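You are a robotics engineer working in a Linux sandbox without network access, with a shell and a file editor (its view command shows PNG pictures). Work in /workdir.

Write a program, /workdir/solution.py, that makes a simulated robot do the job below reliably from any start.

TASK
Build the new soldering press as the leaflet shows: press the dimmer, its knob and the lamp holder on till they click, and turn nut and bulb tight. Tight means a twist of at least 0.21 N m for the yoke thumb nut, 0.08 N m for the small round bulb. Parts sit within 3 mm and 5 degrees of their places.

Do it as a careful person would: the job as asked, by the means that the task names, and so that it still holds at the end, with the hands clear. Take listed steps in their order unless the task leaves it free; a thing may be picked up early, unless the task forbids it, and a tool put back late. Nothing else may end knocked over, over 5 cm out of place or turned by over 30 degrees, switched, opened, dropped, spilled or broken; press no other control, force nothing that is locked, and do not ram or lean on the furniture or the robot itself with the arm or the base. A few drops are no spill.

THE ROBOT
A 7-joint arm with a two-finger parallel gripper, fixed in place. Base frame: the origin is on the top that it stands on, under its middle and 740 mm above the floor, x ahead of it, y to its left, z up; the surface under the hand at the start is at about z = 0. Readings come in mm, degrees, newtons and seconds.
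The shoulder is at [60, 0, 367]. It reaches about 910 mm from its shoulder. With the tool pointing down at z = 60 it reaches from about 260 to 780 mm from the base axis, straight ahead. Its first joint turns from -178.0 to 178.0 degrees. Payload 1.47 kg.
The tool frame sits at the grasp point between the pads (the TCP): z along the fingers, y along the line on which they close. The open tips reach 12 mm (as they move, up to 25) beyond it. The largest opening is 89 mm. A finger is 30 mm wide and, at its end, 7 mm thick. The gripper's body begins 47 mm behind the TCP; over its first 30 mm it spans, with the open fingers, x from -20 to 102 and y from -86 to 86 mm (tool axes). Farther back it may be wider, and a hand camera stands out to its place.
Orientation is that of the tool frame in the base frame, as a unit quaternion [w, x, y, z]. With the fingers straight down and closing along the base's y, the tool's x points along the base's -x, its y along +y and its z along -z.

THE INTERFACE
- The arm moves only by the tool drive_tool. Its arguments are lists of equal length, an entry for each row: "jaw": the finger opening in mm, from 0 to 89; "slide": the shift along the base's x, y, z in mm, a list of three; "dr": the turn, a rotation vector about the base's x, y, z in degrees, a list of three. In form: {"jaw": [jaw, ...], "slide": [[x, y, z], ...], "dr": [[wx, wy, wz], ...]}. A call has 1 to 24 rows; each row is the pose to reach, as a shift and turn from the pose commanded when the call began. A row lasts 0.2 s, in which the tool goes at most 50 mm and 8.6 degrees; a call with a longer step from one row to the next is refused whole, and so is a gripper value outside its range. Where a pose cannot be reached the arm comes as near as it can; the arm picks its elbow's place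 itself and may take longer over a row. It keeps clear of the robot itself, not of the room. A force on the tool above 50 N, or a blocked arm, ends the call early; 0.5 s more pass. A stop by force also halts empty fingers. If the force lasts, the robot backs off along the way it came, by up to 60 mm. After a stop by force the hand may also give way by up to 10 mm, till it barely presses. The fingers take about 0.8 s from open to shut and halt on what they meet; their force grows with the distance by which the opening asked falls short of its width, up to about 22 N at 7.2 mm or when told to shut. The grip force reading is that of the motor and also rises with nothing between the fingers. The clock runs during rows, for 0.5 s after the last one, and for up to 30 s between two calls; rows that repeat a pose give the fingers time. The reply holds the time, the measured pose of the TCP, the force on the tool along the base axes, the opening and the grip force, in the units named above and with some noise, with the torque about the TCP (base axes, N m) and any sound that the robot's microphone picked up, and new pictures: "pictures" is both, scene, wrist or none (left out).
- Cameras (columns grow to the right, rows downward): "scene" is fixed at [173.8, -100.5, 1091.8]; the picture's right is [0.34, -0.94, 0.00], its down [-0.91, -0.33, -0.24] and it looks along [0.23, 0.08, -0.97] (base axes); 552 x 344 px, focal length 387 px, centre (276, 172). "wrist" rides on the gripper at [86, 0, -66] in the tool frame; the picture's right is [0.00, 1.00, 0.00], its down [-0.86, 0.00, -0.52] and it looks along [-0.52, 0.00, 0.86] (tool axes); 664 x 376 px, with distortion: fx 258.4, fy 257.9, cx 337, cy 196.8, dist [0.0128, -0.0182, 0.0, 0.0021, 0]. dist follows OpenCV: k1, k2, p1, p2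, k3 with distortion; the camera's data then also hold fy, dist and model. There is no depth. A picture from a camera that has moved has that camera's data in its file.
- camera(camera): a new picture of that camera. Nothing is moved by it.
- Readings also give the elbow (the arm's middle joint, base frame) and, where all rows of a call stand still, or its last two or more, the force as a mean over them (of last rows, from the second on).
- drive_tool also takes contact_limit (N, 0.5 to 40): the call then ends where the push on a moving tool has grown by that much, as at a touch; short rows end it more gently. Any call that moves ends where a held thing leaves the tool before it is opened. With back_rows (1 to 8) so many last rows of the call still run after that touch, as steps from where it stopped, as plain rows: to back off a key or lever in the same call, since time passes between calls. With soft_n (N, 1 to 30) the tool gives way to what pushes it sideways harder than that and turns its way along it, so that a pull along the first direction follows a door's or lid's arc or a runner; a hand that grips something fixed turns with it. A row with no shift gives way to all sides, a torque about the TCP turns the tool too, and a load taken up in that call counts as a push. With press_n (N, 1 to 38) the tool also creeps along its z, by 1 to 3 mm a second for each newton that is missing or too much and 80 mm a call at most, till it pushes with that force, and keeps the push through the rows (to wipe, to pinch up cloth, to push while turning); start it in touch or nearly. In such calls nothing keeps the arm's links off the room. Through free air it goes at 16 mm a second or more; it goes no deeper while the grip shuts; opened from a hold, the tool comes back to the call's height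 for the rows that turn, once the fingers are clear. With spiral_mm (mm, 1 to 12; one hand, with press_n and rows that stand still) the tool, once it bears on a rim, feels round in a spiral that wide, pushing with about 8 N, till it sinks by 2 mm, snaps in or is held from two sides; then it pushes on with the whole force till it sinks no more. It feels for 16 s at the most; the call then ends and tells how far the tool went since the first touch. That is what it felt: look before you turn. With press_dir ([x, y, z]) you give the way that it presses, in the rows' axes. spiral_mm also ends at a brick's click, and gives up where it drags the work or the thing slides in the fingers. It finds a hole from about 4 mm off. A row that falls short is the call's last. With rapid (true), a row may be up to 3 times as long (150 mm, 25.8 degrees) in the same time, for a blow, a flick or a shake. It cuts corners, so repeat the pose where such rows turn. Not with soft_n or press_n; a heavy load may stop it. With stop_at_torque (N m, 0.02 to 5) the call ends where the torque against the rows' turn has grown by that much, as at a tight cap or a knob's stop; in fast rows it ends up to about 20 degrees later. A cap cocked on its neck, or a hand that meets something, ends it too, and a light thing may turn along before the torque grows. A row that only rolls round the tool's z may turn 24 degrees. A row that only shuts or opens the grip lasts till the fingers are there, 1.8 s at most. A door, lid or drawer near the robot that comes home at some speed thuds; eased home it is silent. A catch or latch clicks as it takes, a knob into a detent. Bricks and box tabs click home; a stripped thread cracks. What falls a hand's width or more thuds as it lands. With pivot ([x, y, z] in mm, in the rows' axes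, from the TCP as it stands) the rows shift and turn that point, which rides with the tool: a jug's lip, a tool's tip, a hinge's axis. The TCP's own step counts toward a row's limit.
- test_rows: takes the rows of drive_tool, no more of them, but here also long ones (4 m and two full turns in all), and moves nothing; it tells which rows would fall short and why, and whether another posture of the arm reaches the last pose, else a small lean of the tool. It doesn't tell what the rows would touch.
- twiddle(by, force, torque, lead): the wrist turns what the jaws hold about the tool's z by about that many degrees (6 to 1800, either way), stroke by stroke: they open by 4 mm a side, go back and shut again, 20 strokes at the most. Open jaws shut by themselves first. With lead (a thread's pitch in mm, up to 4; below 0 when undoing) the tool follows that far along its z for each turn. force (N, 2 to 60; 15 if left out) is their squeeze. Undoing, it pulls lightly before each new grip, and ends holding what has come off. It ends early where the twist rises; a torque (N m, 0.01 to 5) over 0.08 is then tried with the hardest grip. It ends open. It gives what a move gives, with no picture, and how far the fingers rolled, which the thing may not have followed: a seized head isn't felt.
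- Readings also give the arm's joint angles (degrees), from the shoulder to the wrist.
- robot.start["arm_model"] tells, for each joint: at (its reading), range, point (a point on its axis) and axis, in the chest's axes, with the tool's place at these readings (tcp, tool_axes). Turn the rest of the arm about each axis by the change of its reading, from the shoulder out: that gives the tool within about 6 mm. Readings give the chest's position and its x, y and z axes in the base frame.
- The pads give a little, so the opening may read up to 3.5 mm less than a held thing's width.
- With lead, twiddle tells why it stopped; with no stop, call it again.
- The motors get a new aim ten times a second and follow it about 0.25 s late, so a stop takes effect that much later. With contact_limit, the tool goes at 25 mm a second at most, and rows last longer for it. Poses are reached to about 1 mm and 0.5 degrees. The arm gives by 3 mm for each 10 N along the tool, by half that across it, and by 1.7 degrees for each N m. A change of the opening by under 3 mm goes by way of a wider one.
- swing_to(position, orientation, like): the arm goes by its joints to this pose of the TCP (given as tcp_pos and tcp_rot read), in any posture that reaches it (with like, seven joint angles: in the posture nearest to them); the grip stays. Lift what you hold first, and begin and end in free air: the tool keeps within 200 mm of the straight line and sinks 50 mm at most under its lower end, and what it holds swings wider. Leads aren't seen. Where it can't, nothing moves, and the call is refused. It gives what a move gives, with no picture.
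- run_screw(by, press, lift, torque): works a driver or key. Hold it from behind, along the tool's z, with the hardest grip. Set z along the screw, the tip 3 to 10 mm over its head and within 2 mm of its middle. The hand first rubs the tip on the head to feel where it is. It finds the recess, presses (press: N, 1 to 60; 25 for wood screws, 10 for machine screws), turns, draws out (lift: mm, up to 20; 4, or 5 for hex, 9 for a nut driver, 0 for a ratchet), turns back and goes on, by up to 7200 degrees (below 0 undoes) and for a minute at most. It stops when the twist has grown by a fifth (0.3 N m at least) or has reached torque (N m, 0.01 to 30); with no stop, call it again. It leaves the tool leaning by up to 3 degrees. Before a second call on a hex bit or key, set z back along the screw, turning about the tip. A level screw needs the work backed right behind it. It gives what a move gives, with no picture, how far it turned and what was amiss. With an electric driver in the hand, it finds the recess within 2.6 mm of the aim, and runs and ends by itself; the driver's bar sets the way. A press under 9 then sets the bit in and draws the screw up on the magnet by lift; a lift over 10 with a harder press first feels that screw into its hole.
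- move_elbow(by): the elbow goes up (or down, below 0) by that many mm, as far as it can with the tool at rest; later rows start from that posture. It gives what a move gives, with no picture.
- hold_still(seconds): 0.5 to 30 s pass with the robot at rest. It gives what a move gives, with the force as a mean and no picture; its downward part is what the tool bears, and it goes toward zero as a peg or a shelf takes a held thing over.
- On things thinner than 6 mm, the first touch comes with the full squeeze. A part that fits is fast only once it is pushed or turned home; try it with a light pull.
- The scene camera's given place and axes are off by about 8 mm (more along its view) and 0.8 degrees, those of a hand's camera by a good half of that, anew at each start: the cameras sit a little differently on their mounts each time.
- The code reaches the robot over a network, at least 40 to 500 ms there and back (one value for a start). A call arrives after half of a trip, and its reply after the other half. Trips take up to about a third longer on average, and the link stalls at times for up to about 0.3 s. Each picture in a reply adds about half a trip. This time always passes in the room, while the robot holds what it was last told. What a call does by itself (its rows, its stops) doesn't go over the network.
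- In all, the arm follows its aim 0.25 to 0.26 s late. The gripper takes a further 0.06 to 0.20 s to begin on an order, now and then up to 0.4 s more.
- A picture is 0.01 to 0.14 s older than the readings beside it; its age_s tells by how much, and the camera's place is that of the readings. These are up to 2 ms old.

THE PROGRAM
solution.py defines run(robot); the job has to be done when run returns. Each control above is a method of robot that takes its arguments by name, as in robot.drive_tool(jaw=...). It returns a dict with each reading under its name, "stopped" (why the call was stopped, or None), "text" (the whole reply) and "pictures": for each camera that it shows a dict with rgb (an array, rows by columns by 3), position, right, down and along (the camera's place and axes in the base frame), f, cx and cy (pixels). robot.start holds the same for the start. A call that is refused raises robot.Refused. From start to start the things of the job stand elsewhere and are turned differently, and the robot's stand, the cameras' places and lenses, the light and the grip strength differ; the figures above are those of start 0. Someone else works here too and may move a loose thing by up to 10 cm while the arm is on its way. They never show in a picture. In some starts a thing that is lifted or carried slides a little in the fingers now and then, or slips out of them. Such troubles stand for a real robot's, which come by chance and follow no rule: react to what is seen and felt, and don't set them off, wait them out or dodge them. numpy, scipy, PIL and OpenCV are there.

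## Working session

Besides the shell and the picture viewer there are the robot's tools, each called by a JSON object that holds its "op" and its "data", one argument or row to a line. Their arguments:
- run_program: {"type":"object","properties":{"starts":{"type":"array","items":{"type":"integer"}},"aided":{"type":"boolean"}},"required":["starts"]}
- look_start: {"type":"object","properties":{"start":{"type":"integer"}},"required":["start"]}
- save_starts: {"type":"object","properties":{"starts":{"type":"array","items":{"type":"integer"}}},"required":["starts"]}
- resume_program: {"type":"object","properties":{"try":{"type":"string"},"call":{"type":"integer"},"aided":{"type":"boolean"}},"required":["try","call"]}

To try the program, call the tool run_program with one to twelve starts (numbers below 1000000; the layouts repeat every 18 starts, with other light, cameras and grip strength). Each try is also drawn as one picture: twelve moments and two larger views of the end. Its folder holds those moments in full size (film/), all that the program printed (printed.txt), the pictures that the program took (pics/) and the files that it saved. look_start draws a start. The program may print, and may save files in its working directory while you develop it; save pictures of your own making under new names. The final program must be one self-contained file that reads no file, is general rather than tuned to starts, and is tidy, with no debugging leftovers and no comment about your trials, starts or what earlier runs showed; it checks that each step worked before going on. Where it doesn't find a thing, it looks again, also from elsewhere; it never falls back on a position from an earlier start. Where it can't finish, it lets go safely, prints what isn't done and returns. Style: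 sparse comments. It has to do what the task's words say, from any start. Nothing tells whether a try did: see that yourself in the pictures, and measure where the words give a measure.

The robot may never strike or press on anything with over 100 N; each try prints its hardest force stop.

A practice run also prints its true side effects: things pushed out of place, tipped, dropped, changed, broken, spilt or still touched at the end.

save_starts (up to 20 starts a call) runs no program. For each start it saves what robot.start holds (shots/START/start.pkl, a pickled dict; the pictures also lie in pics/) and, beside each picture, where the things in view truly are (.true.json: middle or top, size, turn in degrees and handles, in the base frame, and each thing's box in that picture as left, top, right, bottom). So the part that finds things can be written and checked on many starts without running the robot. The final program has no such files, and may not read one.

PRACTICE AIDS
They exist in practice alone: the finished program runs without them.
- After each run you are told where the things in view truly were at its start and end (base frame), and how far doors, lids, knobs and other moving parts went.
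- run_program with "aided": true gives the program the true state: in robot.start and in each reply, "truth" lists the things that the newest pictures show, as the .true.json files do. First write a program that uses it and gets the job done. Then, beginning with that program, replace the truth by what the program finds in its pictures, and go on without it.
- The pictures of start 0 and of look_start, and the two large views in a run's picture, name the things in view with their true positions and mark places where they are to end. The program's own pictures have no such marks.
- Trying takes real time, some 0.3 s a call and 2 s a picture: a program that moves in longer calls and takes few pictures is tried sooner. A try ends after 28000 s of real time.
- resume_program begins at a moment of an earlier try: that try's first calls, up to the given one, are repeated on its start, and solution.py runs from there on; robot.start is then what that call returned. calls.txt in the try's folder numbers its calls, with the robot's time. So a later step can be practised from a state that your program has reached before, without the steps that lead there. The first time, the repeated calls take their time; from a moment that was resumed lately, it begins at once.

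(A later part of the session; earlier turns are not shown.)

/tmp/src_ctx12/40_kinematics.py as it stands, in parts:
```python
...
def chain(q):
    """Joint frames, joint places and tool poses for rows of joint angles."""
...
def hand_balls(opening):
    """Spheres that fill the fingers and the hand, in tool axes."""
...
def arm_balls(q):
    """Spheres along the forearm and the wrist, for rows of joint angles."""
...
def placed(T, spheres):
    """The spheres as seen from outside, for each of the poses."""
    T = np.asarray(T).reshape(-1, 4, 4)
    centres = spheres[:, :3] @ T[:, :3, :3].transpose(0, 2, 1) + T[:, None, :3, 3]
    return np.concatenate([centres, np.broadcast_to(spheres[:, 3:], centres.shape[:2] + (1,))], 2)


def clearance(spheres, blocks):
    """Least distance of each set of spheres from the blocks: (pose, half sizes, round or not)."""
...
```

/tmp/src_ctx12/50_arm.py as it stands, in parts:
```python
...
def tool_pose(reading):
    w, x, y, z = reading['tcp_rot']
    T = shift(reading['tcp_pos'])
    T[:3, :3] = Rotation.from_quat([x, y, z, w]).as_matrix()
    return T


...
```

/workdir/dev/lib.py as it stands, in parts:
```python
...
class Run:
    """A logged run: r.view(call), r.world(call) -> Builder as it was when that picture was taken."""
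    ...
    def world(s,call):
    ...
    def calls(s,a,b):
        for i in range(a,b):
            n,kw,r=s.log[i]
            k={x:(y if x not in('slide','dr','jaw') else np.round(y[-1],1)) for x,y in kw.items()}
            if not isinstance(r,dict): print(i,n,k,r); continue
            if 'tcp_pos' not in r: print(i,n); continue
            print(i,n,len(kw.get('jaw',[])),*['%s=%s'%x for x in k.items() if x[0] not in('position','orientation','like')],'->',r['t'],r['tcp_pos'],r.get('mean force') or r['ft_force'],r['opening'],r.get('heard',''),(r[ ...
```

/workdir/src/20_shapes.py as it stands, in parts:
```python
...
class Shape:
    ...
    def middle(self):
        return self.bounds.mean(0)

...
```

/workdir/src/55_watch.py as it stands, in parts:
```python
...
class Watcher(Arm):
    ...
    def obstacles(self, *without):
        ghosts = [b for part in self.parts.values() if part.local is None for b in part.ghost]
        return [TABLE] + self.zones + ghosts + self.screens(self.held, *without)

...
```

```bash
cd /workdir && cat dev/lib.py; cat src/55_watch.py
```

```text
import sys,glob,pickle,time,json,os
for _f in sorted(glob.glob('/workdir/src/*.py')): exec(compile(open(_f).read(),_f,'exec'))
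np.set_printoptions(precision=2,suppress=True,linewidth=170)
def rundir(run): return '/workdir/runs/%03d_start%d'%run
def load_log(run):
    log=pickle.load(open(rundir(run)+'/log.pkl','rb'))
    for n,kw,r in log:
        if isinstance(r,dict):
            for p in (r.get('pictures') or {}).values(): p['rgb']=cv2.imdecode(p['rgb'],-1)
    return log
def log_views(log,mount):
    out=[]; last=None
    for i,(n,kw,r) in enumerate(log):
        if not isinstance(r,dict): continue
        if 'tcp_pos' in r: last=r
        if 'wrist' in (r.get('pictures') or {}):
            v=View(r['pictures']['wrist'],mount,tool_pose(last),last['opening']); v.call=i; out.append(v)
    return out
def gam(im,g=.7): return (255*(im/255.)**g).astype(np.uint8)
def draw(view,items,size=400,screens=(),span=None,text=None,centre=None):
    P=[view.visible(s,T,screens)[0] for s,T in items]; U=view.project(np.vstack(P))
    if not len(U) and centre is None: return np.zeros((size,size,3),np.uint8)
    c=(U.max(0)+U.min(0))/2 if centre is None else view.project(centre); k=size/(span or ((U.max(0)-U.min(0)).max()+16))
    M=np.array([[k,0,size/2-k*c[0]],[0,k,size/2-k*c[1]]])
    im=cv2.warpAffine(gam(view.rgb),M,(size,size),flags=cv2.INTER_CUBIC)
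    for u in U@M[:,:2].T+M[:,2]: cv2.circle(im,tuple(int(a*8) for a in u),7,(0,255,255),-1,cv2.LINE_AA,3)
    if text: cv2.putText(im,text,(3,14),0,.45,(255,255,0),1)
    return im
def overlay(view,items,text=None,k=1):
    im=cv2.resize(gam(view.rgb),None,fx=k,fy=k,interpolation=cv2.INTER_CUBIC)
    for s,T in items:
        for u in view.project(view.visible(s,T)[0]): cv2.circle(im,tuple(int(((a+.5)*k-.5)*8) for a in u),5,(0,255,255),-1,cv2.LINE_AA,3)
    if text: cv2.putText(im,text,(5,20),0,.7,(255,255,0),2)
    return im
def sheet(ims,name='v/a.png',n=4):
    ims=list(ims)
    while len(ims)%n: ims.append(ims[0]*0)
    cv2.imwrite('/workdir/'+name,np.vstack([np.hstack(ims[k:k+n]) for k in range(0,len(ims),n)])[:,:,::-1])
SURVEYS=[(8,s) for s in range(11)]+[(9,12),(9,14),(9,17)]
def survey(run):
    log=load_log(run); B,mount=pickle.load(open(rundir(run)+'/cal.pkl','rb'))
    lens=Lens(); lens.mount=mount; V=log_views(log,lens)[1:]; truth={}; lens.gain=(YELLOW/np.median(np.vstack([v.colours(base_shape(),B)[0] for v in V]),0)).astype(np.float32)
    for n,kw,r in log:
        if isinstance(r,dict):
            for t in r.get('truth') or []:
                truth.setdefault((t['name'],round(t['centre'][0]/8),round(t['centre'][1]/8)),t)
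    return V,B,list(truth.values())
def mosaic(V,T,xr,yr,z=0,cell=2,grid=100,screens=()):
    g=np.stack(np.broadcast_arrays(np.arange(*xr,cell),np.arange(yr[1],yr[0],-cell)[:,None],float(z)),-1); P=apply(T,g)
    acc=0;W=1e-9
    for v in V:
        u=v.project(P).astype(np.float32); w=cv2.remap(v.open_sight(screens),u,None,1)*np.maximum(unit(v.eye-P)[...,2],0)**30
        acc=acc+v.sample(v.rgb,u)*w[...,None]; W=W+w
    im=gam(acc/W[...,None])
    for x in range(-1000,1001,grid):
        i=int((x-xr[0])/cell); j=int((yr[1]-x)/cell)
        cv2.line(im,(i,0),(i,8),(0,0,255)); cv2.putText(im,str(x),(i-10,20),0,.35,(0,0,255)); cv2.line(im,(0,j),(8,j),(0,0,255)); cv2.putText(im,str(x),(10,j+4),0,.35,(0,0,255))
        for y in range(-1000,1001,grid): cv2.circle(im,(i,int((yr[1]-y)/cell)),1,(0,0,255),-1)
    return im
NAMES={'pegged anvil':'anvil','plug nest':'nest','dimmer unit':'dimmer','heat knob':'knob','yoke thumb nut':'nut','pine carriage':'carriage','top yoke':'yoke','heat guard':'guard','plug-in lamp holder':'holder','small round bulb':'bulb','guide rod':'rod','nylon spacer':'spacer','return spring':'spring','press iron':'iron'}
def truth_pose(t):
    n=NAMES[t['name']]
    return shift(t['centre'])@turn(Z,t['yaw'])@shift(0,{'carriage':28,'yoke':-23.5}.get(n,0),-t['size'][2]/2)
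exec('def fitdims'+open('/workdir/dev/measure.py').read().split('def fitdims')[1])
def side(v,T,w,z0,z1,k=4,step=10):
    P,axis=T[:3,3],T[:3,2]
    d=unit(P+axis*(z0+z1)/2-v.eye); u=unit(np.cross(d,axis))
    g=np.stack(np.meshgrid(np.arange(-w,w,1/k),np.arange(z1,z0,-1/k)),-1); Q=P+g[...,:1]*u+g[...,1:]*axis
    im=gam(v.sample(v.rgb,v.project(Q)),.6)
    for z in range(int(np.ceil(z0/step))*step,int(z1),step):
        y=int((z1-z)*k); cv2.line(im,(0,y),(8,y),(0,255,255),1); cv2.putText(im,str(z),(10,y+4),0,.35,(0,255,255),1)
    for x in range(-20,21,5): cv2.line(im,(int((x+w)*k),0),(int((x+w)*k),12 if x%10==0 else 6),(0,255,255),1)
    return im
def note(*a): pass
def keep(*a,**k): pass
class FakeRobot:
    start=dict(tcp_rot=[0,0,1,0],tcp_pos=[400,0,300],ft_force=[0,0,0])
class Run:
    """A logged run: r.view(call), r.world(call) -> Builder as it was when that picture was taken."""
    def __init__(s,n,start):
        s.log=load_log((n,start)); s.marks=pickle.load(open(rundir((n,start))+'/marks.pkl','rb')); s.start=start
        s.states={m['call']:m['state'] for m in s.marks if m['kind']=='picture'}
        s.lens=Lens(); last=s.states[max(s.states)]; s.lens.mount,s.lens.gain=last['mount'],last['gain']
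        s.views={v.call:v for v in log_views(s.log,s.lens)}
        for v in s.views.values(): s.lens.compare(v.given[:3,3],v.tool)
        s.fix=np.eye(4) if 'drift' in last else s.lens.drift
    def world(s,call):
        st=s.states[min(c for c in s.states if c>=call)] if call<=max(s.states) else s.states[max(s.states)]; b=Builder(FakeRobot); b.lens=s.lens
        b.zones,b.aim,b.jaw,b.done,b.width,b.grasp=(st[k] for k in('zones','aim','jaw','done','width','grasp')); b.held=b.things.get(st['held'])
        for n,(p,T) in st['things'].items(): b.things[n].parent,b.things[n].local=b.things.get(p),(T if p or T is None else s.fix@T)
        c0=[m['call'] for m in s.marks if m['kind']=='state'][0]
        if call>c0:
            b.first_views=[v for c,v in s.views.items() if 0<c<=c0]; w=s.world(c0); b.first_blocks=moved(np.eye(4),[x for p in w.parts.values() for x in p.blocks],4)
        b.reading=[r for n,k,r in s.log[:call+1] if isinstance(r,dict) and 'tcp_pos' in r][-1]
        return b
    def truth(s,call,name):
        return [t for t in s.log[call][2].get('truth') or [] if NAMES.get(t['name'])==name.split()[-1]]
    def calls(s,a,b):
        for i in range(a,b):
            n,kw,r=s.log[i]
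            k={x:(y if x not in('slide','dr','jaw') else np.round(y[-1],1)) for x,y in kw.items()}
            if not isinstance(r,dict): print(i,n,k,r); continue
            if 'tcp_pos' not in r: print(i,n); continue
            print(i,n,len(kw.get('jaw',[])),*['%s=%s'%x for x in k.items() if x[0] not in('position','orientation','like')],'->',r['t'],r['tcp_pos'],r.get('mean force') or r['ft_force'],r['opening'],r.get('heard',''),(r['stopped'] or '')[:40])
# ---------------------------------------------------------------- looking

TABLE = block((-2000, 2000), (-2000, 2000), (-100, 0))
UNSEEN = block((-2000, 2000), (-2000, 2000), (0, 280))
BENCH = (50, 40, 0)  # the middle of the work place, seen from the base
FINE = (3, 1.5, 0.8, 0.6)


def yellow_spots(view, count=3):
    xs, ys = np.arange(0, 900, 4.0), np.arange(-700, 700, 4.0)
    grid = np.stack(np.broadcast_arrays(xs, ys[:, None], PLATE), -1)
    pixels = view.project(grid)
    r, g, b = np.moveaxis(view.sample(view.rgb, pixels).astype(np.float32) + 4, 2, 0)
    yellow = cv2.blur(np.clip(np.log(g * g / (r * b)), 0, 0.8) * (r > g) * (g > 50) * view.inside(pixels), (35, 35))
    for _ in range(count):
        j, i = np.unravel_index(yellow.argmax(), yellow.shape)
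        yield grid[j, i] * (1, 1, 0)
        cv2.circle(yellow, (int(i), int(j)), 40, 0, -1)


def neighbours(base):
    """Keep-out zones round the work place: the wall, the other kits and their leaflets."""
    zones = [block((-1200, 1200), (460, 600), (0, 1500)), block((-1200, -350), (-110, 240), (0, 50)),
             block((490, 900), (-45, 115), (0, 60))]
    for x in ((-900, -370), (385, 900)):
        zones += moved(shift(0, 248, 0) @ turn(X, 61.6), [block(x, (0, 310), (-90, 0))])
    return moved(base, zones)


class Watcher(Arm):
    """Knows where things are."""

    def __init__(self, robot):
        super().__init__(robot)
        self.lens = Lens()
        self.parts = kit()
        self.base, self.stand = Thing('base', base_shape()), Thing('stand', stand_shape())
        self.rack, self.leaflet = Thing('rack', rack_shape()), Thing('leaflet', leaflet_shape())
        self.things = {thing.name: thing for thing in
                       [self.base, self.stand, self.rack, self.leaflet] + list(self.parts.values())}
        self.zones = [UNSEEN]
        self.first_views, self.first_blocks = [], []
        self.held = self.grasp = None
        self.width = 0.0

    def call(self, name, **arguments):
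        reply = super().call(name, **arguments)
        part, loose = self.held, self.opening < max(self.width - 7, 0.75 * self.width)
        gone = 'left the tool' in (reply.get('stopped') or '')
        if part and (loose or gone):
            self.resume()
            if part.slender and self.opening > 6 and not gone:
                self.grasp, self.width = shift(0, 0, part.shape.size[2] + 8 - self.grasp[2, 3]) @ self.grasp, self.opening
                raise Trouble(f'the {part.name} has slid down to its thin end')
            self.held, part.lost_at, part.ghost = None, self.tool @ inv(self.grasp), []
            self.forget(part)
            raise Dropped(f'the {part.name} slipped out of the fingers')
        return reply

    def forget(self, part):
        for rider in self.parts.values():
            if rider.parent is part:
                rider.put(rider.pose)
        part.put(None)

    def lose(self, part):
        """Has the part searched for round its last place, which the hand keeps off till then."""
        part.lost_at, part.ghost = part.pose, moved(np.eye(4), part.blocks, 25)
        self.forget(part)

    def seat(self, step):
        return self.things[step.parent].pose @ step.seat

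    def screens(self, *without):
        return ROBOT + [b for thing in self.things.values() if thing not in without for b in thing.blocks]

    def towers(self):
        return ROBOT + self.leaflet.blocks + self.base.blocks[-2:]

    def obstacles(self, *without):
        ghosts = [b for part in self.parts.values() if part.local is None for b in part.ghost]
        return [TABLE] + self.zones + ghosts + self.screens(self.held, *without)

    def hand(self):
        spheres = hand_balls(self.opening)
        if self.held:
            spheres = np.vstack([spheres, placed(inv(self.grasp), self.held.shape.balls)[0]])
        return spheres

    def go(self, T, q=None):
        self.travel(T, solve(T)[0][0] if q is None else q, self.obstacles(), self.hand())

    def snap(self):
        if self.held:
            self.held.put(self.tool @ inv(self.grasp))
        picture = self.call('camera', camera='wrist')['pictures']['wrist']
        self.lens.compare(picture['position'], self.tool)
        return View(picture, self.lens, self.tool, self.opening)

    def look(self, point, distance, lean=0.0, earlier=(), subject=None, size=15.0):
        """A picture of the point, if any place allows it, from another side than the earlier pictures."""
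        sights = [-Z] + [np.sin(np.radians(a)) * compass(b) - np.cos(np.radians(a)) * Z
                         for a in (12, 24, 36, 48, 60) for b in range(0, 360, 30)]
        marks = point + size * np.array([(0, 0, 0.3), (1, 0, 0), (-1, 0, 0), (0, 1, 0), (0, -1, 0)])
        screens, tools, costs = self.screens(subject, self.held), [], []
        for sight, far in product(sights, (1, 1.2, 1.5)):
            cost = (abs(angle_between(sight, -Z) - lean) / 15 + 4 * (far - 1)
                    + 6 * hidden(marks, point - sight * distance * far, screens).mean()
                    + sum(max(0, 50 - angle_between(sight, point - view.eye)) / 10 for view in earlier))
            for roll in (0, 35, -35, 70, -70):
                tools.append(camera_pose(point, sight, distance * far, roll))
                costs.append(cost + abs(roll) / 70)
        order = [i for i in np.argsort(costs) if tools[i][2, 2] < -0.25]
        for some in np.array_split(order, 4):
            T = np.array(tools)[some]
            q, room = solve(T)
            fine = (room > 5) & (room_for(T, q, self.obstacles(), self.hand()) > 14)
            effort = np.array(costs)[some] + np.abs(q - self.joints).max(1) / 60
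            for i in [i for i in np.argsort(effort) if fine[i]][:3]:
                try:
                    self.go(T[i], q[i])
                except Trouble:
                    if self.reading['stopped']:
                        raise
                    continue
                return [self.snap()]
        return []

    def find_base(self):
        self.raise_by(max(0, 420 - self.aim[2, 3]))
        for spot in yellow_spots(View(self.robot.start['pictures']['scene'], Lens())):
            views = []
            for lean in (0, 20):
                views += self.look(spot, 450, lean, views)
                if views:
                    chart = Chart(views, shift(spot), (200, 200), 2.5)
                    score, T = chart.search(self.base.shape, np.eye(4), range(0, 360, 3))[0]
                    if score > 0.5:
                        self.base.pose = T
                        return views
        raise Trouble('the base is not to be seen')

    def overview(self, lean=0):
        spots = ((-230, -150), (-230, 130), (30, 150), (290, 250), (290, -60), (30, -190))
        return sum((self.look(apply(self.base.pose, (x, y, 0)), 440, lean, subject=self.base) for x, y in spots), [])

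    def calibrate(self, views, widths):
        known = [thing for thing in (self.base, self.stand, self.rack) if thing.local is not None]
        poses, _ = calibrate([(thing.shape, thing.pose) for thing in known], views, self.lens, widths)
        for thing, T in zip(known, poses):
            thing.pose = shift(0, 0, -T[2, 3]) @ T
        seen = np.vstack([view.colours(self.base.shape, self.base.pose)[0] for view in views])
        self.lens.gain = (self.lens.gain * YELLOW / np.median(seen, 0)).astype(np.float32)

    def find_furniture(self, thing, views, middle, half, yaws, rise=4.0, shape=None):
        shape = shape or thing.shape
        chart = Chart(views, self.base.pose @ shift(*middle, 0), half, 3.0 if rise < 5 else 5.0, ROBOT, rise)
        fits = [fit(shape, T, views, (8, 8, 0.01, 0.01, 0.01, 3), self.screens(thing, *self.parts.values()))
                for _, T in chart.search(shape, np.eye(4), yaws, 3, 25)]
        best = max(fits, key=lambda f: f.support)
        if best.support > 0.33:
            thing.pose = best.pose
        return best.support > 0.33

    def find_stand(self, views):
        loaded = stand_shape()
        for name, place in STAND_PLACES.items():
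            if 'rod' not in name and self.parts[name].parent in (None, self.stand):
                loaded.add(self.parts[name].shape, shift(place))
        return self.find_furniture(self.stand, views, (-230, 50), (250, 290), range(-45, 46, 3), shape=loaded)

    def survey(self):
        views = self.find_base()
        for lean in (0, 18):
            views += self.overview(lean)
            self.calibrate(views, (8, 6, 4, 3, 2, 1))
            self.find_furniture(self.rack, views, (250, 60), (250, 300), range(0, 360, 3))
            if (self.find_furniture(self.leaflet, views, (0, 330), (400, 330), np.arange(-21, 22, 1.5), 268 / 12)
                    and self.find_stand(views)):
                break
        else:
            raise Trouble('the stand or the leaflet is not to be seen')
        for name, place in STAND_PLACES.items():
            self.parts[name].put(self.stand.pose @ shift(place), self.stand)
        self.calibrate(views, (2, 1))
        self.find_parts([part for part in self.parts.values() if part.local is None], views)
        self.zones = neighbours(self.base.pose)
        close = []
        for lean in (35, 35, 10):
            close += self.look(apply(self.base.pose, (0, -20, 35)), 200, lean, close, self.base)
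        self.calibrate(views + close, (3, 2, 1, 0.7, 0.7))
        self.first_views = views + close
        self.first_blocks = moved(np.eye(4), [b for part in self.parts.values() for b in part.blocks], 4)

    def find_again(self, thing):
        """Looks for the base, the stand or the rack round its last place."""
        views = []
        for lean in (0, 22):
            views += self.look(thing.pose[:3, 3], 450, lean, views, thing)
        if thing is self.stand:
            return self.find_stand(views)
        middle = apply(inv(self.base.pose), thing.pose[:3, 3])[:2]
        return self.find_furniture(thing, views, middle, (260, 260), range(0, 360, 3))

    def refit(self, thing, views):
        """Follows small shifts of a thing; tells whether the pictures leave no doubt that it has stayed."""
        slack = (1.5, 1.5, 0.1, 0.05, 0.05, 0.5) if thing is self.base else (0.5, 0.5, 0.3, 0.3, 0.3, 1)
        found = fit(thing.shape, thing.pose, views, slack, self.screens(thing), pivot=thing.pose[:3, 3], widths=FINE)
        note('refit', thing.name, '%.2f n %d' % (found.support, found.count), (inv(thing.pose) @ found.pose)[:3, 3], rotvec(inv(thing.pose) @ found.pose))
        if found.support > 0.3 and found.count > 25:
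            thing.pose = found.pose
        return found.support > 0.3 or found.count < 100

    def haunts(self, part):
        """Holes, pegs and seats that may hold the part, with the heights at which it can rest there."""
        step, found = STEPS[part.name], []
        if part.name in STAND_PLACES:
            depth = {'iron': 100, 'rod': 32}.get(part.name.split()[-1], 12)
            found.append((self.stand.pose @ shift(STAND_PLACES[part.name]), [depth, 0]))
        if part.name in RACK_PLACES and self.rack.local is not None:
            found += [(self.rack.pose @ turn(Z, yaw) @ shift(RACK_PLACES[part.name]), [25, 0]) for yaw in (0, 180)]
        if step.parent == 'base' or self.things[step.parent].parent not in (None, self.stand):
            found.append((self.seat(step), step.rims + [0]))
        return found

    def sunk(self, part, T):
        """How far the part, at this pose, has to go up to be out of such a place."""
        depths = [heights[0] - H[2, 3] for place, heights in self.haunts(part) for H in [inv(place) @ T]
                  if np.hypot(*H[:2, 3]) < 6 and H[2, 3] > -6 and H[2, 2] > 0.975]
        return max([0] + depths)

    def judge(self, part, T, views, slack=(4, 4, 2, 3, 3, 8), widths=FINE):
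        """The part fitted from this start, with a score for how well edges and colours agree."""
        screens = self.screens(part)
        found = fit(part.shape, T, views, slack, screens, widths=widths)
        colour = min(0.5 * colour_match(part.shape, found.pose, views, screens), found.support)
        found.score = (found.support * min(1, found.count / 50) + colour) / part.shape.cover
        if not self.sunk(part, found.pose):
            afloat = clearance(placed(found.pose, part.shape.balls), screens + [TABLE])[0]
            found.score -= np.interp(afloat, (-13, -3, 5, 15), (0.5, 0, 0, 0.2))
        if part.slender and found.pose[2, 2] < 0.9:
            beyond = fit(part.shape.runs_on, found.pose, views, [0.01] * 6, screens, pivot=T[:3, 3], widths=FINE[3:])
            found.score -= max(0, beyond.support - 0.15)
        return found

    def way_up(self, part, found, views, lead=2):
        """This fit, or that of the part flipped over if clearly more edges bear that out."""
        def evidence(f):
            return (f.support - 0.25) * f.count + lead * (f is found) + 5 * (f.pose[2, 2] > 0.9)

        return max([found] + [self.judge(part, found.pose @ flip, views) for flip in part.flips], key=evidence)

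    def starts(self, part, chart, rests, floors, count):
        step = np.degrees(12 / np.linalg.norm(part.shape.size))
        hits = [hit for rest, floor in product(rests, floors)
                for hit in chart.search(part.shape, shift(floor * Z) @ rest, part.yaws(rest, step), 3)]
        return ([T for _, T in sorted(hits, key=lambda hit: -hit[0])[:count]]
                + [T @ shift(h * Z) for T, heights in self.haunts(part) for h in heights if len(rests) > 1])

    def find_parts(self, parts, views):
        chart = Chart(views, self.base.pose @ shift(BENCH), (400, 400), 2.0, self.towers())
        starts = [self.starts(part, chart, part.rests[:None if part.name in RACK_PLACES else 1], [0], 7)
                  for part in parts]
        for part, some in list(zip(parts, starts)) * 2:
            best = max((self.judge(part, T, views) for T in some), key=lambda f: f.score)
            part.put(best.pose if best.score > part.least + 0.1 else None)
            note('found', part.name, '%.2f' % best.score, best.pose[:3, 3], best.pose[2, 2:3] * 10)

    def leads(self, part, views, middle, half, least):
        """Where a lost part may lie, going by the edges that were not there at first."""
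        area, cell = shift(*(middle - self.base.pose[:3, 3])[:2], 0) @ self.base.pose, 1.5 if half < 200 else 2.0
        past = Chart(self.first_views, area, (half, half), cell, self.towers() + self.first_blocks)
        others = [b for other in self.parts.values() for b in other.blocks]
        chart = Chart(views, area, (half, half), cell, self.towers() + others, past=past)
        starts = self.starts(part, chart, part.rests, (0, PLATE, 30), 16) + [part.lost_at] * (part.lost_at is not None)
        fits = [self.judge(part, T, views) for T in starts]
        for found in fits:
            old = fit(part.shape, found.pose, self.first_views, [0.3] * 6, self.first_blocks, widths=FINE[2:])
            found.score -= max(0, old.support - 0.15) * min(1, old.count / 50)
        places = []
        for found in sorted(fits, key=lambda f: -f.score):
            places.append(apply(found.pose, part.shape.middle))
            if found.score > least and all(np.linalg.norm(places[-1] - place) > 12 for place in places[:-1]):
                note('found', part.name, '%.2f' % found.score, places[-1], found.pose[2, 2:3] * 10)
                yield found.pose

    def close_up(self, part, doubt):
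        """Near pictures of the part, which is fitted anew if it is there; one that lies is seen from its ends too."""
        views, size = [], part.shape.size
        for lean in (40, 40) if part.middle[2] > 80 else (15, 35):
            views += self.look(part.middle, 150 + 0.7 * size.max(), lean, views, part, size.min() / 2)
        fits = [self.judge(part, shift(6 * d) @ part.pose, views) for d in (0 * X, X, -X, Y, -Y)]
        best = self.way_up(part, max(fits, key=lambda f: f.score), views)
        note('close', part.name, len(views), 'score %.2f support %.2f n %d' % (best.score, best.support, best.count), gap(best.pose, part.pose), best.pose[2, 2:])
        if best.score < part.least + doubt:
            return None
        part.pose = best.pose
        if best.pose[2, 2] < 0.9:
            for end in part.shape.bounds[:, 2]:
                views += self.look(apply(part.pose, end * Z), 155, 40, views, size=5)
            fits = [self.judge(part, part.pose @ shift(d * Z), views) for d in (0, -5, 5, -10, 10)]
            best = self.way_up(part, max(fits, key=lambda f: f.support), views)
            note('ends', part.name, len(views), 'score %.2f support %.2f n %d' % (best.score, best.support, best.count), gap(best.pose, part.pose), best.pose[2, 2:] * 10)
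        part.pose = part.levelled(best.pose)
        return views

    def locate(self, part):
        """Finds the part: where it was last seen, then round that place, then all over the bench."""
        if part.local is not None:
            views = self.close_up(part, 0.1)
            if not views and part.parent is self.stand and self.find_again(self.stand):
                views = self.close_up(part, 0.1)
            if views:
                return views
            self.lose(part)
        for lean, doubt in ((None, 0.1), (0, 0.1), (28, 0.05), (None, 0), (14, 0)):
            if lean is not None:
                views, middle, half = self.overview(lean), apply(self.base.pose, BENCH), 400
            elif part.lost_at is not None:
                views, middle, half = [], apply(part.lost_at, part.shape.middle), 180
                for tilt in (0, 25, 25):
                    views += self.look(middle * (1, 1, 0), 360, tilt, views)
            else:
                continue
            for T in list(self.leads(part, views, middle, half, part.least + doubt - 0.05))[:3]:
                part.put(T)
                views = self.close_up(part, doubt)
                if views:
                    return views
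                part.put(None)
        raise Trouble(f'the {part.name} is not to be seen')
```

```bash
cd /workdir && cat src/40_kinematics.py; cat > /tmp/a.py <<'E'
exec(open('/workdir/dev/lib.py').read())
r=Run(38,112)
r.calls(608,620)
for i in range(610,617):
    n,kw,x=r.log[i]
    print(i,n,{k:np.round(v,1) for k,v in kw.items() if k in('position','like')}, x.get('joint angles'), x.get('elbow'))
print(r.log[614][2]['text'])
E
python /tmp/a.py; cat runs/038_start112/result.txt 2>/dev/null | head -60; ls runs/038_start112
```

```text
# ---------------------------------------------------------------- the arm's shape

SHOULDER = np.array([60.0, 0, 367])
LINKS = {2: (52.5, 0, 293), 3: (-77.5, 0, 342.5), 5: (-76, 0, 246.8)}
JOINT_LOW = np.array([-170, -110, -170, 32, -170, -88, -168.0])
JOINT_HIGH = np.array([170, 112, 170, 176, 170, 170, 168.0])
ROBOT = [block((-140, 140), (-132, 220), (66, 102)), post(115, (0, 70)), post(70, (100, 430), 60, 0),
         post(45, (100, 1400), -102, 170)]
CAMERA = frame(Y, unit([-0.856, 0, -0.517]), unit([-0.517, 0, 0.856]), (86.4, 0, -66.2))


def chain(q):
    """Joint frames, joint places and tool poses for rows of joint angles."""
    q = np.radians(np.atleast_2d(q))
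    n = len(q)
    R, p = np.tile(np.eye(3), (n, 1, 1)), np.tile(SHOULDER, (n, 1))
    frames, places = [], []
    for i in range(7):
        a, b = (2, 0) if i % 2 else (0, 1)
        c, s = np.cos(q[:, i, None]), np.sin(q[:, i, None])
        R, old = R.copy(), R
        R[:, :, a] = c * old[:, :, a] + s * old[:, :, b]
        R[:, :, b] = c * old[:, :, b] - s * old[:, :, a]
        frames.append(R)
        places.append(p)
        if i in LINKS:
            p = p + R @ np.array(LINKS[i], float)
    tool = np.tile(np.eye(4), (n, 1, 1))
    tool[:, :3, :3], tool[:, :3, 3] = R * [-1, -1, 1], p
    return frames, places, tool


def first_guess(T):
    z = T[:, :3, 2]
    w = T[:, :3, 3] - 246.8 * z - SHOULDER
    out = unit(w * [1, 1, 0])
    side = np.cross(Z, out)
    x6 = unit(np.cross(side, z))
    w = w + 76 * x6
    a, b = 297.7, 351.2
    d = np.clip(np.linalg.norm(w, axis=1), 100, 640)
    bend = np.arccos((d * d - a * a - b * b) / (2 * a * b))
    lean = np.arctan2((w * out).sum(1), w[:, 2]) - np.arctan2(b * np.sin(bend), a + b * np.cos(bend))
    q = np.zeros((len(T), 7))
    q[:, 0] = np.degrees(np.arctan2(out[:, 1], out[:, 0]))
    q[:, 1] = np.degrees(lean) - 10.2
    q[:, 3] = np.degrees(bend) + 22.9
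    q[:, 5] = np.degrees(np.arctan2((z * out).sum(1), z[:, 2])) % 360 - q[:, 1] - q[:, 3]
    x7 = -T[:, :3, 0]
    q[:, 6] = np.degrees(np.arctan2((x7 * np.cross(z, x6)).sum(1), (x7 * x6).sum(1)))
    return q


def solve(T, seed=None, rounds=16):
    """Joint angles with the elbow up for each pose, and how much room is left to the joints' limits."""
    T = np.asarray(T).reshape(-1, 4, 4)
    q = first_guess(T) if seed is None else np.broadcast_to(seed, (len(T), 7)).copy()
    for k in range(rounds + 1):
        frames, places, tool = chain(q)
        e = np.hstack([(T[:, :3, 3] - tool[:, :3, 3]) / 300,
                       0.5 * np.cross(tool[:, :3, :3], T[:, :3, :3], axis=1).sum(2)])
        if k == rounds:
            break
        axes = np.stack([R[:, :, 1 if i % 2 else 2] for i, R in enumerate(frames)], 1)
        arms = tool[:, None, :3, 3] - np.stack(places, 1)
        J = np.concatenate([np.cross(axes, arms) / 300, axes], 2)
        pull = -np.radians(q) * [0, 0, 0.4, 0, 0.12, 0, 0] * (k < rounds - 4)
        rest = e - np.einsum('nij,ni->nj', J, pull)
        step = pull + (J @ np.linalg.solve(J.transpose(0, 2, 1) @ J + 4e-4 * np.eye(6), rest[..., None]))[..., 0]
        q = q + np.degrees(step) / np.maximum(1, np.abs(step).max(1, keepdims=True) / 0.4)
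    room = np.minimum(q - JOINT_LOW, JOINT_HIGH - q).min(1)
    facing = (tool[:, :3, :3] * T[:, :3, :3]).sum((1, 2)) > 2.9
    return q, np.where((np.abs(e).max(1) < 0.004) & facing, room, -99.0)


def tip_reach(opening):
    return np.interp(opening, [0, 10, 20, 35, 50, 70, 89], [24.8, 25.3, 25.3, 24.7, 22.9, 18.8, 12.4])


def balls(xs, ys, zs, r):
    return [(x, y, z, r) for x in xs for y in ys for z in zs]


def hand_balls(opening):
    """Spheres that fill the fingers and the hand, in tool axes."""
    y, z = opening / 2, tip_reach(opening)
    finger = (balls((-12, -6, 0, 6, 12), [y + 3.5], (z - 3.2, z - 9, z - 15), 3.7)
              + balls((-15, 15), (y + 1, y + 6), [z - 0.5], 0.5)
              + balls((-10, 0, 10), [y + 6.5], (z - 22, z - 30, z - 38), 7)
              + balls((-7, 7), [y + 13], [z - 50], 11)
              + balls((-4, 4), [y + 21], [z - 67], 13)
              + balls([0], [np.interp(opening, [0, 89], [43, 74])], [np.interp(opening, [0, 89], [-58, -80])], 14))
    finger = np.array(finger)
    body = (balls((-10, 10), (-36, -18, 0, 18, 36), [-61], 15)
            + balls([0], (-24, 0, 24), [-84], 28) + balls([0], (-18, 18), [-115], 34)
            + balls([0], [0], (-150, -180), 46) + balls([0], (-42, 42), [-172], 14)
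            + balls([-44], (-8, 8), (-95, -112, -130), 15)
            + [(90, 0, -78, 23), (66, 0, -104, 11), (48, 0, -118, 12)])
    return np.vstack([finger, finger * [1, -1, 1, 1], body])


def arm_balls(q):
    """Spheres along the forearm and the wrist, for rows of joint angles."""
    frames, places, _ = chain(q)
    spots = [(3, (0, 0, 0), 62), (3, (-60, 0, 50), 56), (3, (-77, 0, 110), 52), (3, (-77, 0, 160), 52),
             (4, (0, 0, -130), 58), (4, (0, 0, -70), 66), (4, (0, 45, 0), 46), (4, (0, -45, 0), 46),
             (5, (0, 0, 0), 50), (5, (-76, 0, 0), 50), (5, (-76, 0, 45), 46), (5, (-38, 0, 20), 48)]
    return np.stack([np.column_stack([places[j] + frames[j] @ np.array(p, float), np.full(len(places[j]), r)])
                     for j, p, r in spots], 1)


def placed(T, spheres):
    """The spheres as seen from outside, for each of the poses."""
    T = np.asarray(T).reshape(-1, 4, 4)
    centres = spheres[:, :3] @ T[:, :3, :3].transpose(0, 2, 1) + T[:, None, :3, 3]
    return np.concatenate([centres, np.broadcast_to(spheres[:, 3:], centres.shape[:2] + (1,))], 2)


def clearance(spheres, blocks):
    """Least distance of each set of spheres from the blocks: (pose, half sizes, round or not)."""
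    best = np.full(len(spheres), 60.0)
    if not len(spheres):
        return best
    flat = spheres.reshape(-1, 4).astype(np.float32)
    owner = np.repeat(np.arange(len(spheres)), spheres.shape[1])
    low, high = (flat[:, :3] - flat[:, 3:] - 25).T.copy(), (flat[:, :3] + flat[:, 3:] + 25).T.copy()
    for T, half, is_round in blocks:
        span = np.abs(T[:3, :3]) @ half
        a, b = T[:3, 3] - span, T[:3, 3] + span
        near = np.flatnonzero((low[2] < b[2]) & (low[0] < b[0]) & (high[0] > a[0])
                              & (low[1] < b[1]) & (high[1] > a[1]))
        if not len(near):
            continue
        d = np.abs((flat[near, :3] - T[:3, 3]) @ T[:3, :3])
        d = np.column_stack([np.hypot(d[:, 0], d[:, 1]), d[:, 2]]) - half[1:] if is_round else d - half
        dist = np.linalg.norm(np.maximum(d, 0), axis=1) + np.minimum(d.max(1), 0) - flat[near, 3]
        np.minimum.at(best, owner[near], dist)
    return best


def camera_pose(target, direction, distance, roll=0.0):
    """Tool pose whose camera sees the target in the middle; at roll 0 the picture's top is away from the robot."""
    along = unit(direction)
    out = unit((np.asarray(target) - SHOULDER) * [1, 1, 0])
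    right = unit(np.cross(along, apply(turn(Z, roll), out)))
    return frame(right, np.cross(along, right), along, target - distance * along) @ inv(CAMERA)


608 drive_tool 1 jaw=55.0 slide=[-0.6 -0.4 -0.4] dr=[0.1 0.1 0.1] -> 902.7 [-23.4, -382.5, 131.2] [-0.2, 0.7, -0.8] 55.1  
609 camera
610 swing_to 0 -> 905.1 [81.8, -359.4, 118.8] [-0.5, -0.2, 1.0] 55.1  
611 drive_tool 1 jaw=55.0 slide=[ 0.3  0.6 -0.3] dr=[-0.   0.1 -0.2] -> 906.1 [82.4, -358.5, 118.9] [-0.3, -0.1, 0.1] 55.1  
612 camera
613 drive_tool 1 jaw=43.0 slide=[0. 0. 0.] dr=[0. 0. 0.] -> 909.0 [82.4, -358.6, 118.9] [0.11, 0.2, 0.1] 43.1  
614 drive_tool 3 jaw=43.0 slide=[ 0.  0. 76.] dr=[0. 0. 0.] -> 910.7 [83.4, -357.5, 194.5] [-0.3, -0.2, 0.2] 43.1  
615 swing_to 0 -> 912.8 [187.9, -385.7, 173.9] [0.0, 1.8, 5.8] 45.6  the force on the tool passed its limit a
616 swing_to 0 -> 915.1 [101.1, -513.5, 247.7] [-1.3, -0.5, 0.1] 43.4  
617 drive_tool 1 jaw=43.0 slide=[ 0.6  0.2 -0.5] dr=[ 0.3 -0.  -0. ] -> 915.9 [101.9, -513.3, 246.9] [-0.3, -0.2, -0.5] 43.4  
618 camera
619 swing_to 0 -> 918.2 [9.0, -355.2, 188.5] [0.1, -0.7, 0.1] 43.4  
610 swing_to {'position': array([  82.1, -358.8,  118.5]), 'like': array([-49.9,  22. ,  -3.9, 158. ,  70.9, -33.7, -67.8])} [-46.9, 21.9, -7.0, 158.2, 70.3, -32.6, -67.1] [162.5, -118.6, 615.4]
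611 drive_tool {} [-46.8, 21.9, -6.8, 158.3, 70.4, -32.7, -66.9] [162.4, -119.2, 621.1]
612 camera {} None None
613 drive_tool {} [-46.5, 22.0, -6.9, 157.9, 71.6, -32.5, -67.4] [163.6, -120.2, 617.8]
614 drive_tool {} [-44.3, 7.1, -8.9, 151.1, 105.3, -33.3, -107.8] [116.6, -67.8, 651.9]
615 swing_to {'position': array([  20.6, -381.8,  194.7]), 'like': array([-95.9,  -3.4,  -0. , 145.2,   0. ,  38.2,  -5.9])} [-52.4, -1.5, -18.5, 152.7, 53.2, 15.2, -76.2] [74.2, -46.7, 659.1]
616 swing_to {'position': array([ 101.7, -513.3,  247.2]), 'like': array([-103.9,   26.7,    4.1,   99.3,   35.2,   77.3,  -44.9])} [-102.6, 26.6, 2.4, 99.4, 35.9, 77.4, -45.5] [22.6, -174.3, 603.3]
t: 910.7
tcp_pos: [83.4, -357.5, 194.5]
tcp_rot: [0.299, 0.839, -0.454, -0.035]
ft_force: [-0.3, -0.2, 0.2]
ft_torque: [-0.01, 0.01, 0.02]
opening: 43.1
grasp_force: 0.0
joint angles: [-44.3, 7.1, -8.9, 151.1, 105.3, -33.3, -107.8]
elbow: [116.6, -67.8, 651.9]
joints allow a turn about the tool's z of: [280.0, -70.0]
chest position: [-0.1, 0.0, 367.0]
chest axes: [[1.0, 0.0, 0.0], [0.0, 1.0, 0.0], [0.0, 0.0, 1.0]]
calls.txt
film
film.png
log.pkl
marks.pkl
notes.txt
pics
printed.txt
solution.py
```

```bash
cd /workdir && cat > /tmp/a.py <<'E'
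exec(open('/workdir/dev/lib.py').read())
r=Run(38,112)
b=r.world(612)
print(r.log[615][2]['text'])
qa=np.array(r.log[614][2]['joint angles']); qb=np.array(r.log[615][1]['like'])
Q=np.linspace(qa,qb,21)
T=chain(Q)[2]
hand=hand_balls(43)
for q,t in zip(Q,T):
    who=[(round(float(clearance(placed(t,hand),th.blocks)[0]),0),n) for n,th in b.things.items() if th.blocks]
    print(q.round(0),t[:3,3].round(0),t[:3,2].round(2),sorted(who)[:2], clearance(arm_balls(q),b.obstacles()))
qs=np.array(r.log[615][2]['joint angles'])
print('stop',qs,(qs-qa)/(qb-qa), chain(qs)[2][0][:3,3])
t=tool_pose(r.log[615][2])
print(sorted([(round(float(clearance(placed(t,hand),th.blocks)[0]),0),n) for n,th in b.things.items() if th.blocks])[:4])
for n,th in b.things.items():
    if th.local is not None: print(n, th.middle.round(0), end='; ')
E
python /tmp/a.py
```

```text
t: 912.8
tcp_pos: [187.9, -385.7, 173.9]
tcp_rot: [0.051, 0.906, -0.374, 0.193]
ft_force: [0.0, 1.8, 5.8]
ft_torque: [0.04, 0.04, 0.04]
opening: 45.6
grasp_force: 0.0
joint angles: [-52.4, -1.5, -18.5, 152.7, 53.2, 15.2, -76.2]
elbow: [74.2, -46.7, 659.1]
chest position: [-0.1, 0.0, 367.0]
chest axes: [[1.0, -0.0001, 0.0], [0.0001, 1.0, -0.0001], [0.0, 0.0001, 1.0]]
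stops so far: 1, the hardest at 51 N
stopped: the force on the tool passed its limit at 51 N (the readings are from after the stop); the commanded pose is now the measured one
[ -44.    7.   -9.  151.  105.  -33. -108.] [  84. -357.  194.] [-0.33 -0.47 -0.82] [(60.0, 'anvil'), (60.0, 'base')] [60.]
[ -47.    7.   -8.  151.  100.  -30. -103.] [  91. -376.  194.] [-0.27 -0.5  -0.83] [(60.0, 'anvil'), (60.0, 'base')] [60.]
[-49.   6.  -8. 151.  95. -26. -98.] [  99. -393.  194.] [-0.21 -0.52 -0.83] [(60.0, 'anvil'), (60.0, 'base')] [60.]
[-52.   6.  -8. 150.  90. -23. -93.] [ 106. -408.  195.] [-0.15 -0.53 -0.84] [(35.0, 'carriage'), (60.0, 'anvil')] [60.]
[-55.   5.  -7. 150.  84. -19. -87.] [ 113. -421.  196.] [-0.09 -0.54 -0.84] [(30.0, 'carriage'), (60.0, 'anvil')] [60.]
[-57.   4.  -7. 150.  79. -15. -82.] [ 119. -432.  198.] [-0.04 -0.54 -0.84] [(28.0, 'carriage'), (60.0, 'anvil')] [60.]
[-60.   4.  -6. 149.  74. -12. -77.] [ 124. -441.  200.] [ 0.01 -0.53 -0.85] [(27.0, 'carriage'), (60.0, 'anvil')] [60.]
[-62.   3.  -6. 149.  68.  -8. -72.] [ 128. -448.  201.] [ 0.06 -0.52 -0.85] [(29.0, 'carriage'), (60.0, 'anvil')] [60.]
[-65.   3.  -5. 149.  63.  -5. -67.] [ 131. -453.  203.] [ 0.1  -0.5  -0.86] [(33.0, 'carriage'), (60.0, 'anvil')] [60.]
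[-68.   2.  -5. 148.  58.  -1. -62.] [ 132. -456.  204.] [ 0.13 -0.48 -0.87] [(37.0, 'carriage'), (60.0, 'anvil')] [60.]
[-70.   2.  -4. 148.  53.   2. -57.] [ 132. -457.  204.] [ 0.16 -0.45 -0.88] [(60.0, 'anvil'), (60.0, 'base')] [60.]
[-73.   1.  -4. 148.  47.   6. -52.] [ 130. -456.  204.] [ 0.18 -0.42 -0.89] [(60.0, 'anvil'), (60.0, 'base')] [60.]
[-75.   1.  -4. 148.  42.  10. -47.] [ 127. -454.  204.] [ 0.19 -0.38 -0.9 ] [(34.0, 'carriage'), (60.0, 'anvil')] [60.]
[-78.   0.  -3. 147.  37.  13. -42.] [ 121. -450.  203.] [ 0.19 -0.34 -0.92] [(32.0, 'carriage'), (60.0, 'anvil')] [60.]
[-80.  -0.  -3. 147.  32.  17. -36.] [ 113. -444.  201.] [ 0.19 -0.3  -0.94] [(33.0, 'carriage'), (60.0, 'anvil')] [60.]
[-83.  -1.  -2. 147.  26.  20. -31.] [ 103. -437.  200.] [ 0.18 -0.25 -0.95] [(60.0, 'anvil'), (60.0, 'base')] [60.]
[-86.  -1.  -2. 146.  21.  24. -26.] [  91. -428.  198.] [ 0.16 -0.21 -0.97] [(60.0, 'anvil'), (60.0, 'base')] [60.]
[-88.  -2.  -1. 146.  16.  28. -21.] [  77. -418.  197.] [ 0.13 -0.16 -0.98] [(60.0, 'anvil'), (60.0, 'base')] [60.]
[-91.  -2.  -1. 146.  11.  31. -16.] [  60. -407.  195.] [ 0.09 -0.11 -0.99] [(60.0, 'anvil'), (60.0, 'base')] [60.]
[-93.  -3.  -0. 145.   5.  35. -11.] [  41. -395.  195.] [ 0.05 -0.05 -1.  ] [(60.0, 'anvil'), (60.0, 'base')] [60.]
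[-96.  -3.  -0. 145.   0.  38.  -6.] [  21. -382.  195.] [ 0.  0. -1.] [(60.0, 'anvil'), (60.0, 'base')] [60.]
stop [-52.4  -1.5 -18.5 152.7  53.2  15.2 -76.2] [ 0.16  0.82 -1.08 -0.27  0.49  0.68  0.31] [ 187.98 -385.69  174.2 ]
[(-10.0, 'carriage'), (10.0, 'left rod'), (60.0, 'anvil'), (60.0, 'base')]
base [ 220. -395.  115.]; stand [ 309. -134.   65.]; rack [ 345. -650.   14.]; leaflet [ 575. -394.  129.]; anvil [ 184. -394.   39.]; nest [ 184. -394.   56.]; dimmer [ 186. -314.   36.]; knob [ 176. -314.   50.]; holder [ 184. -477.   43.]; bulb [ 185. -477.   76.]; carriage [ 204. -395.  139.]; yoke [  21. -395.    6.]; nut [ 346. -461.    8.]; guard [ 193. -673.   16.]; iron [ 409. -122.  138.]; left rod [ 233. -352.  118.]; left spacer [ 233. -352.   69.]; left spring [ 233. -352.  103.]; right rod [ 232. -437.  118.]; right spacer [ 233. -437.   69.]; right spring [ 233. -437.  102.]; 
```

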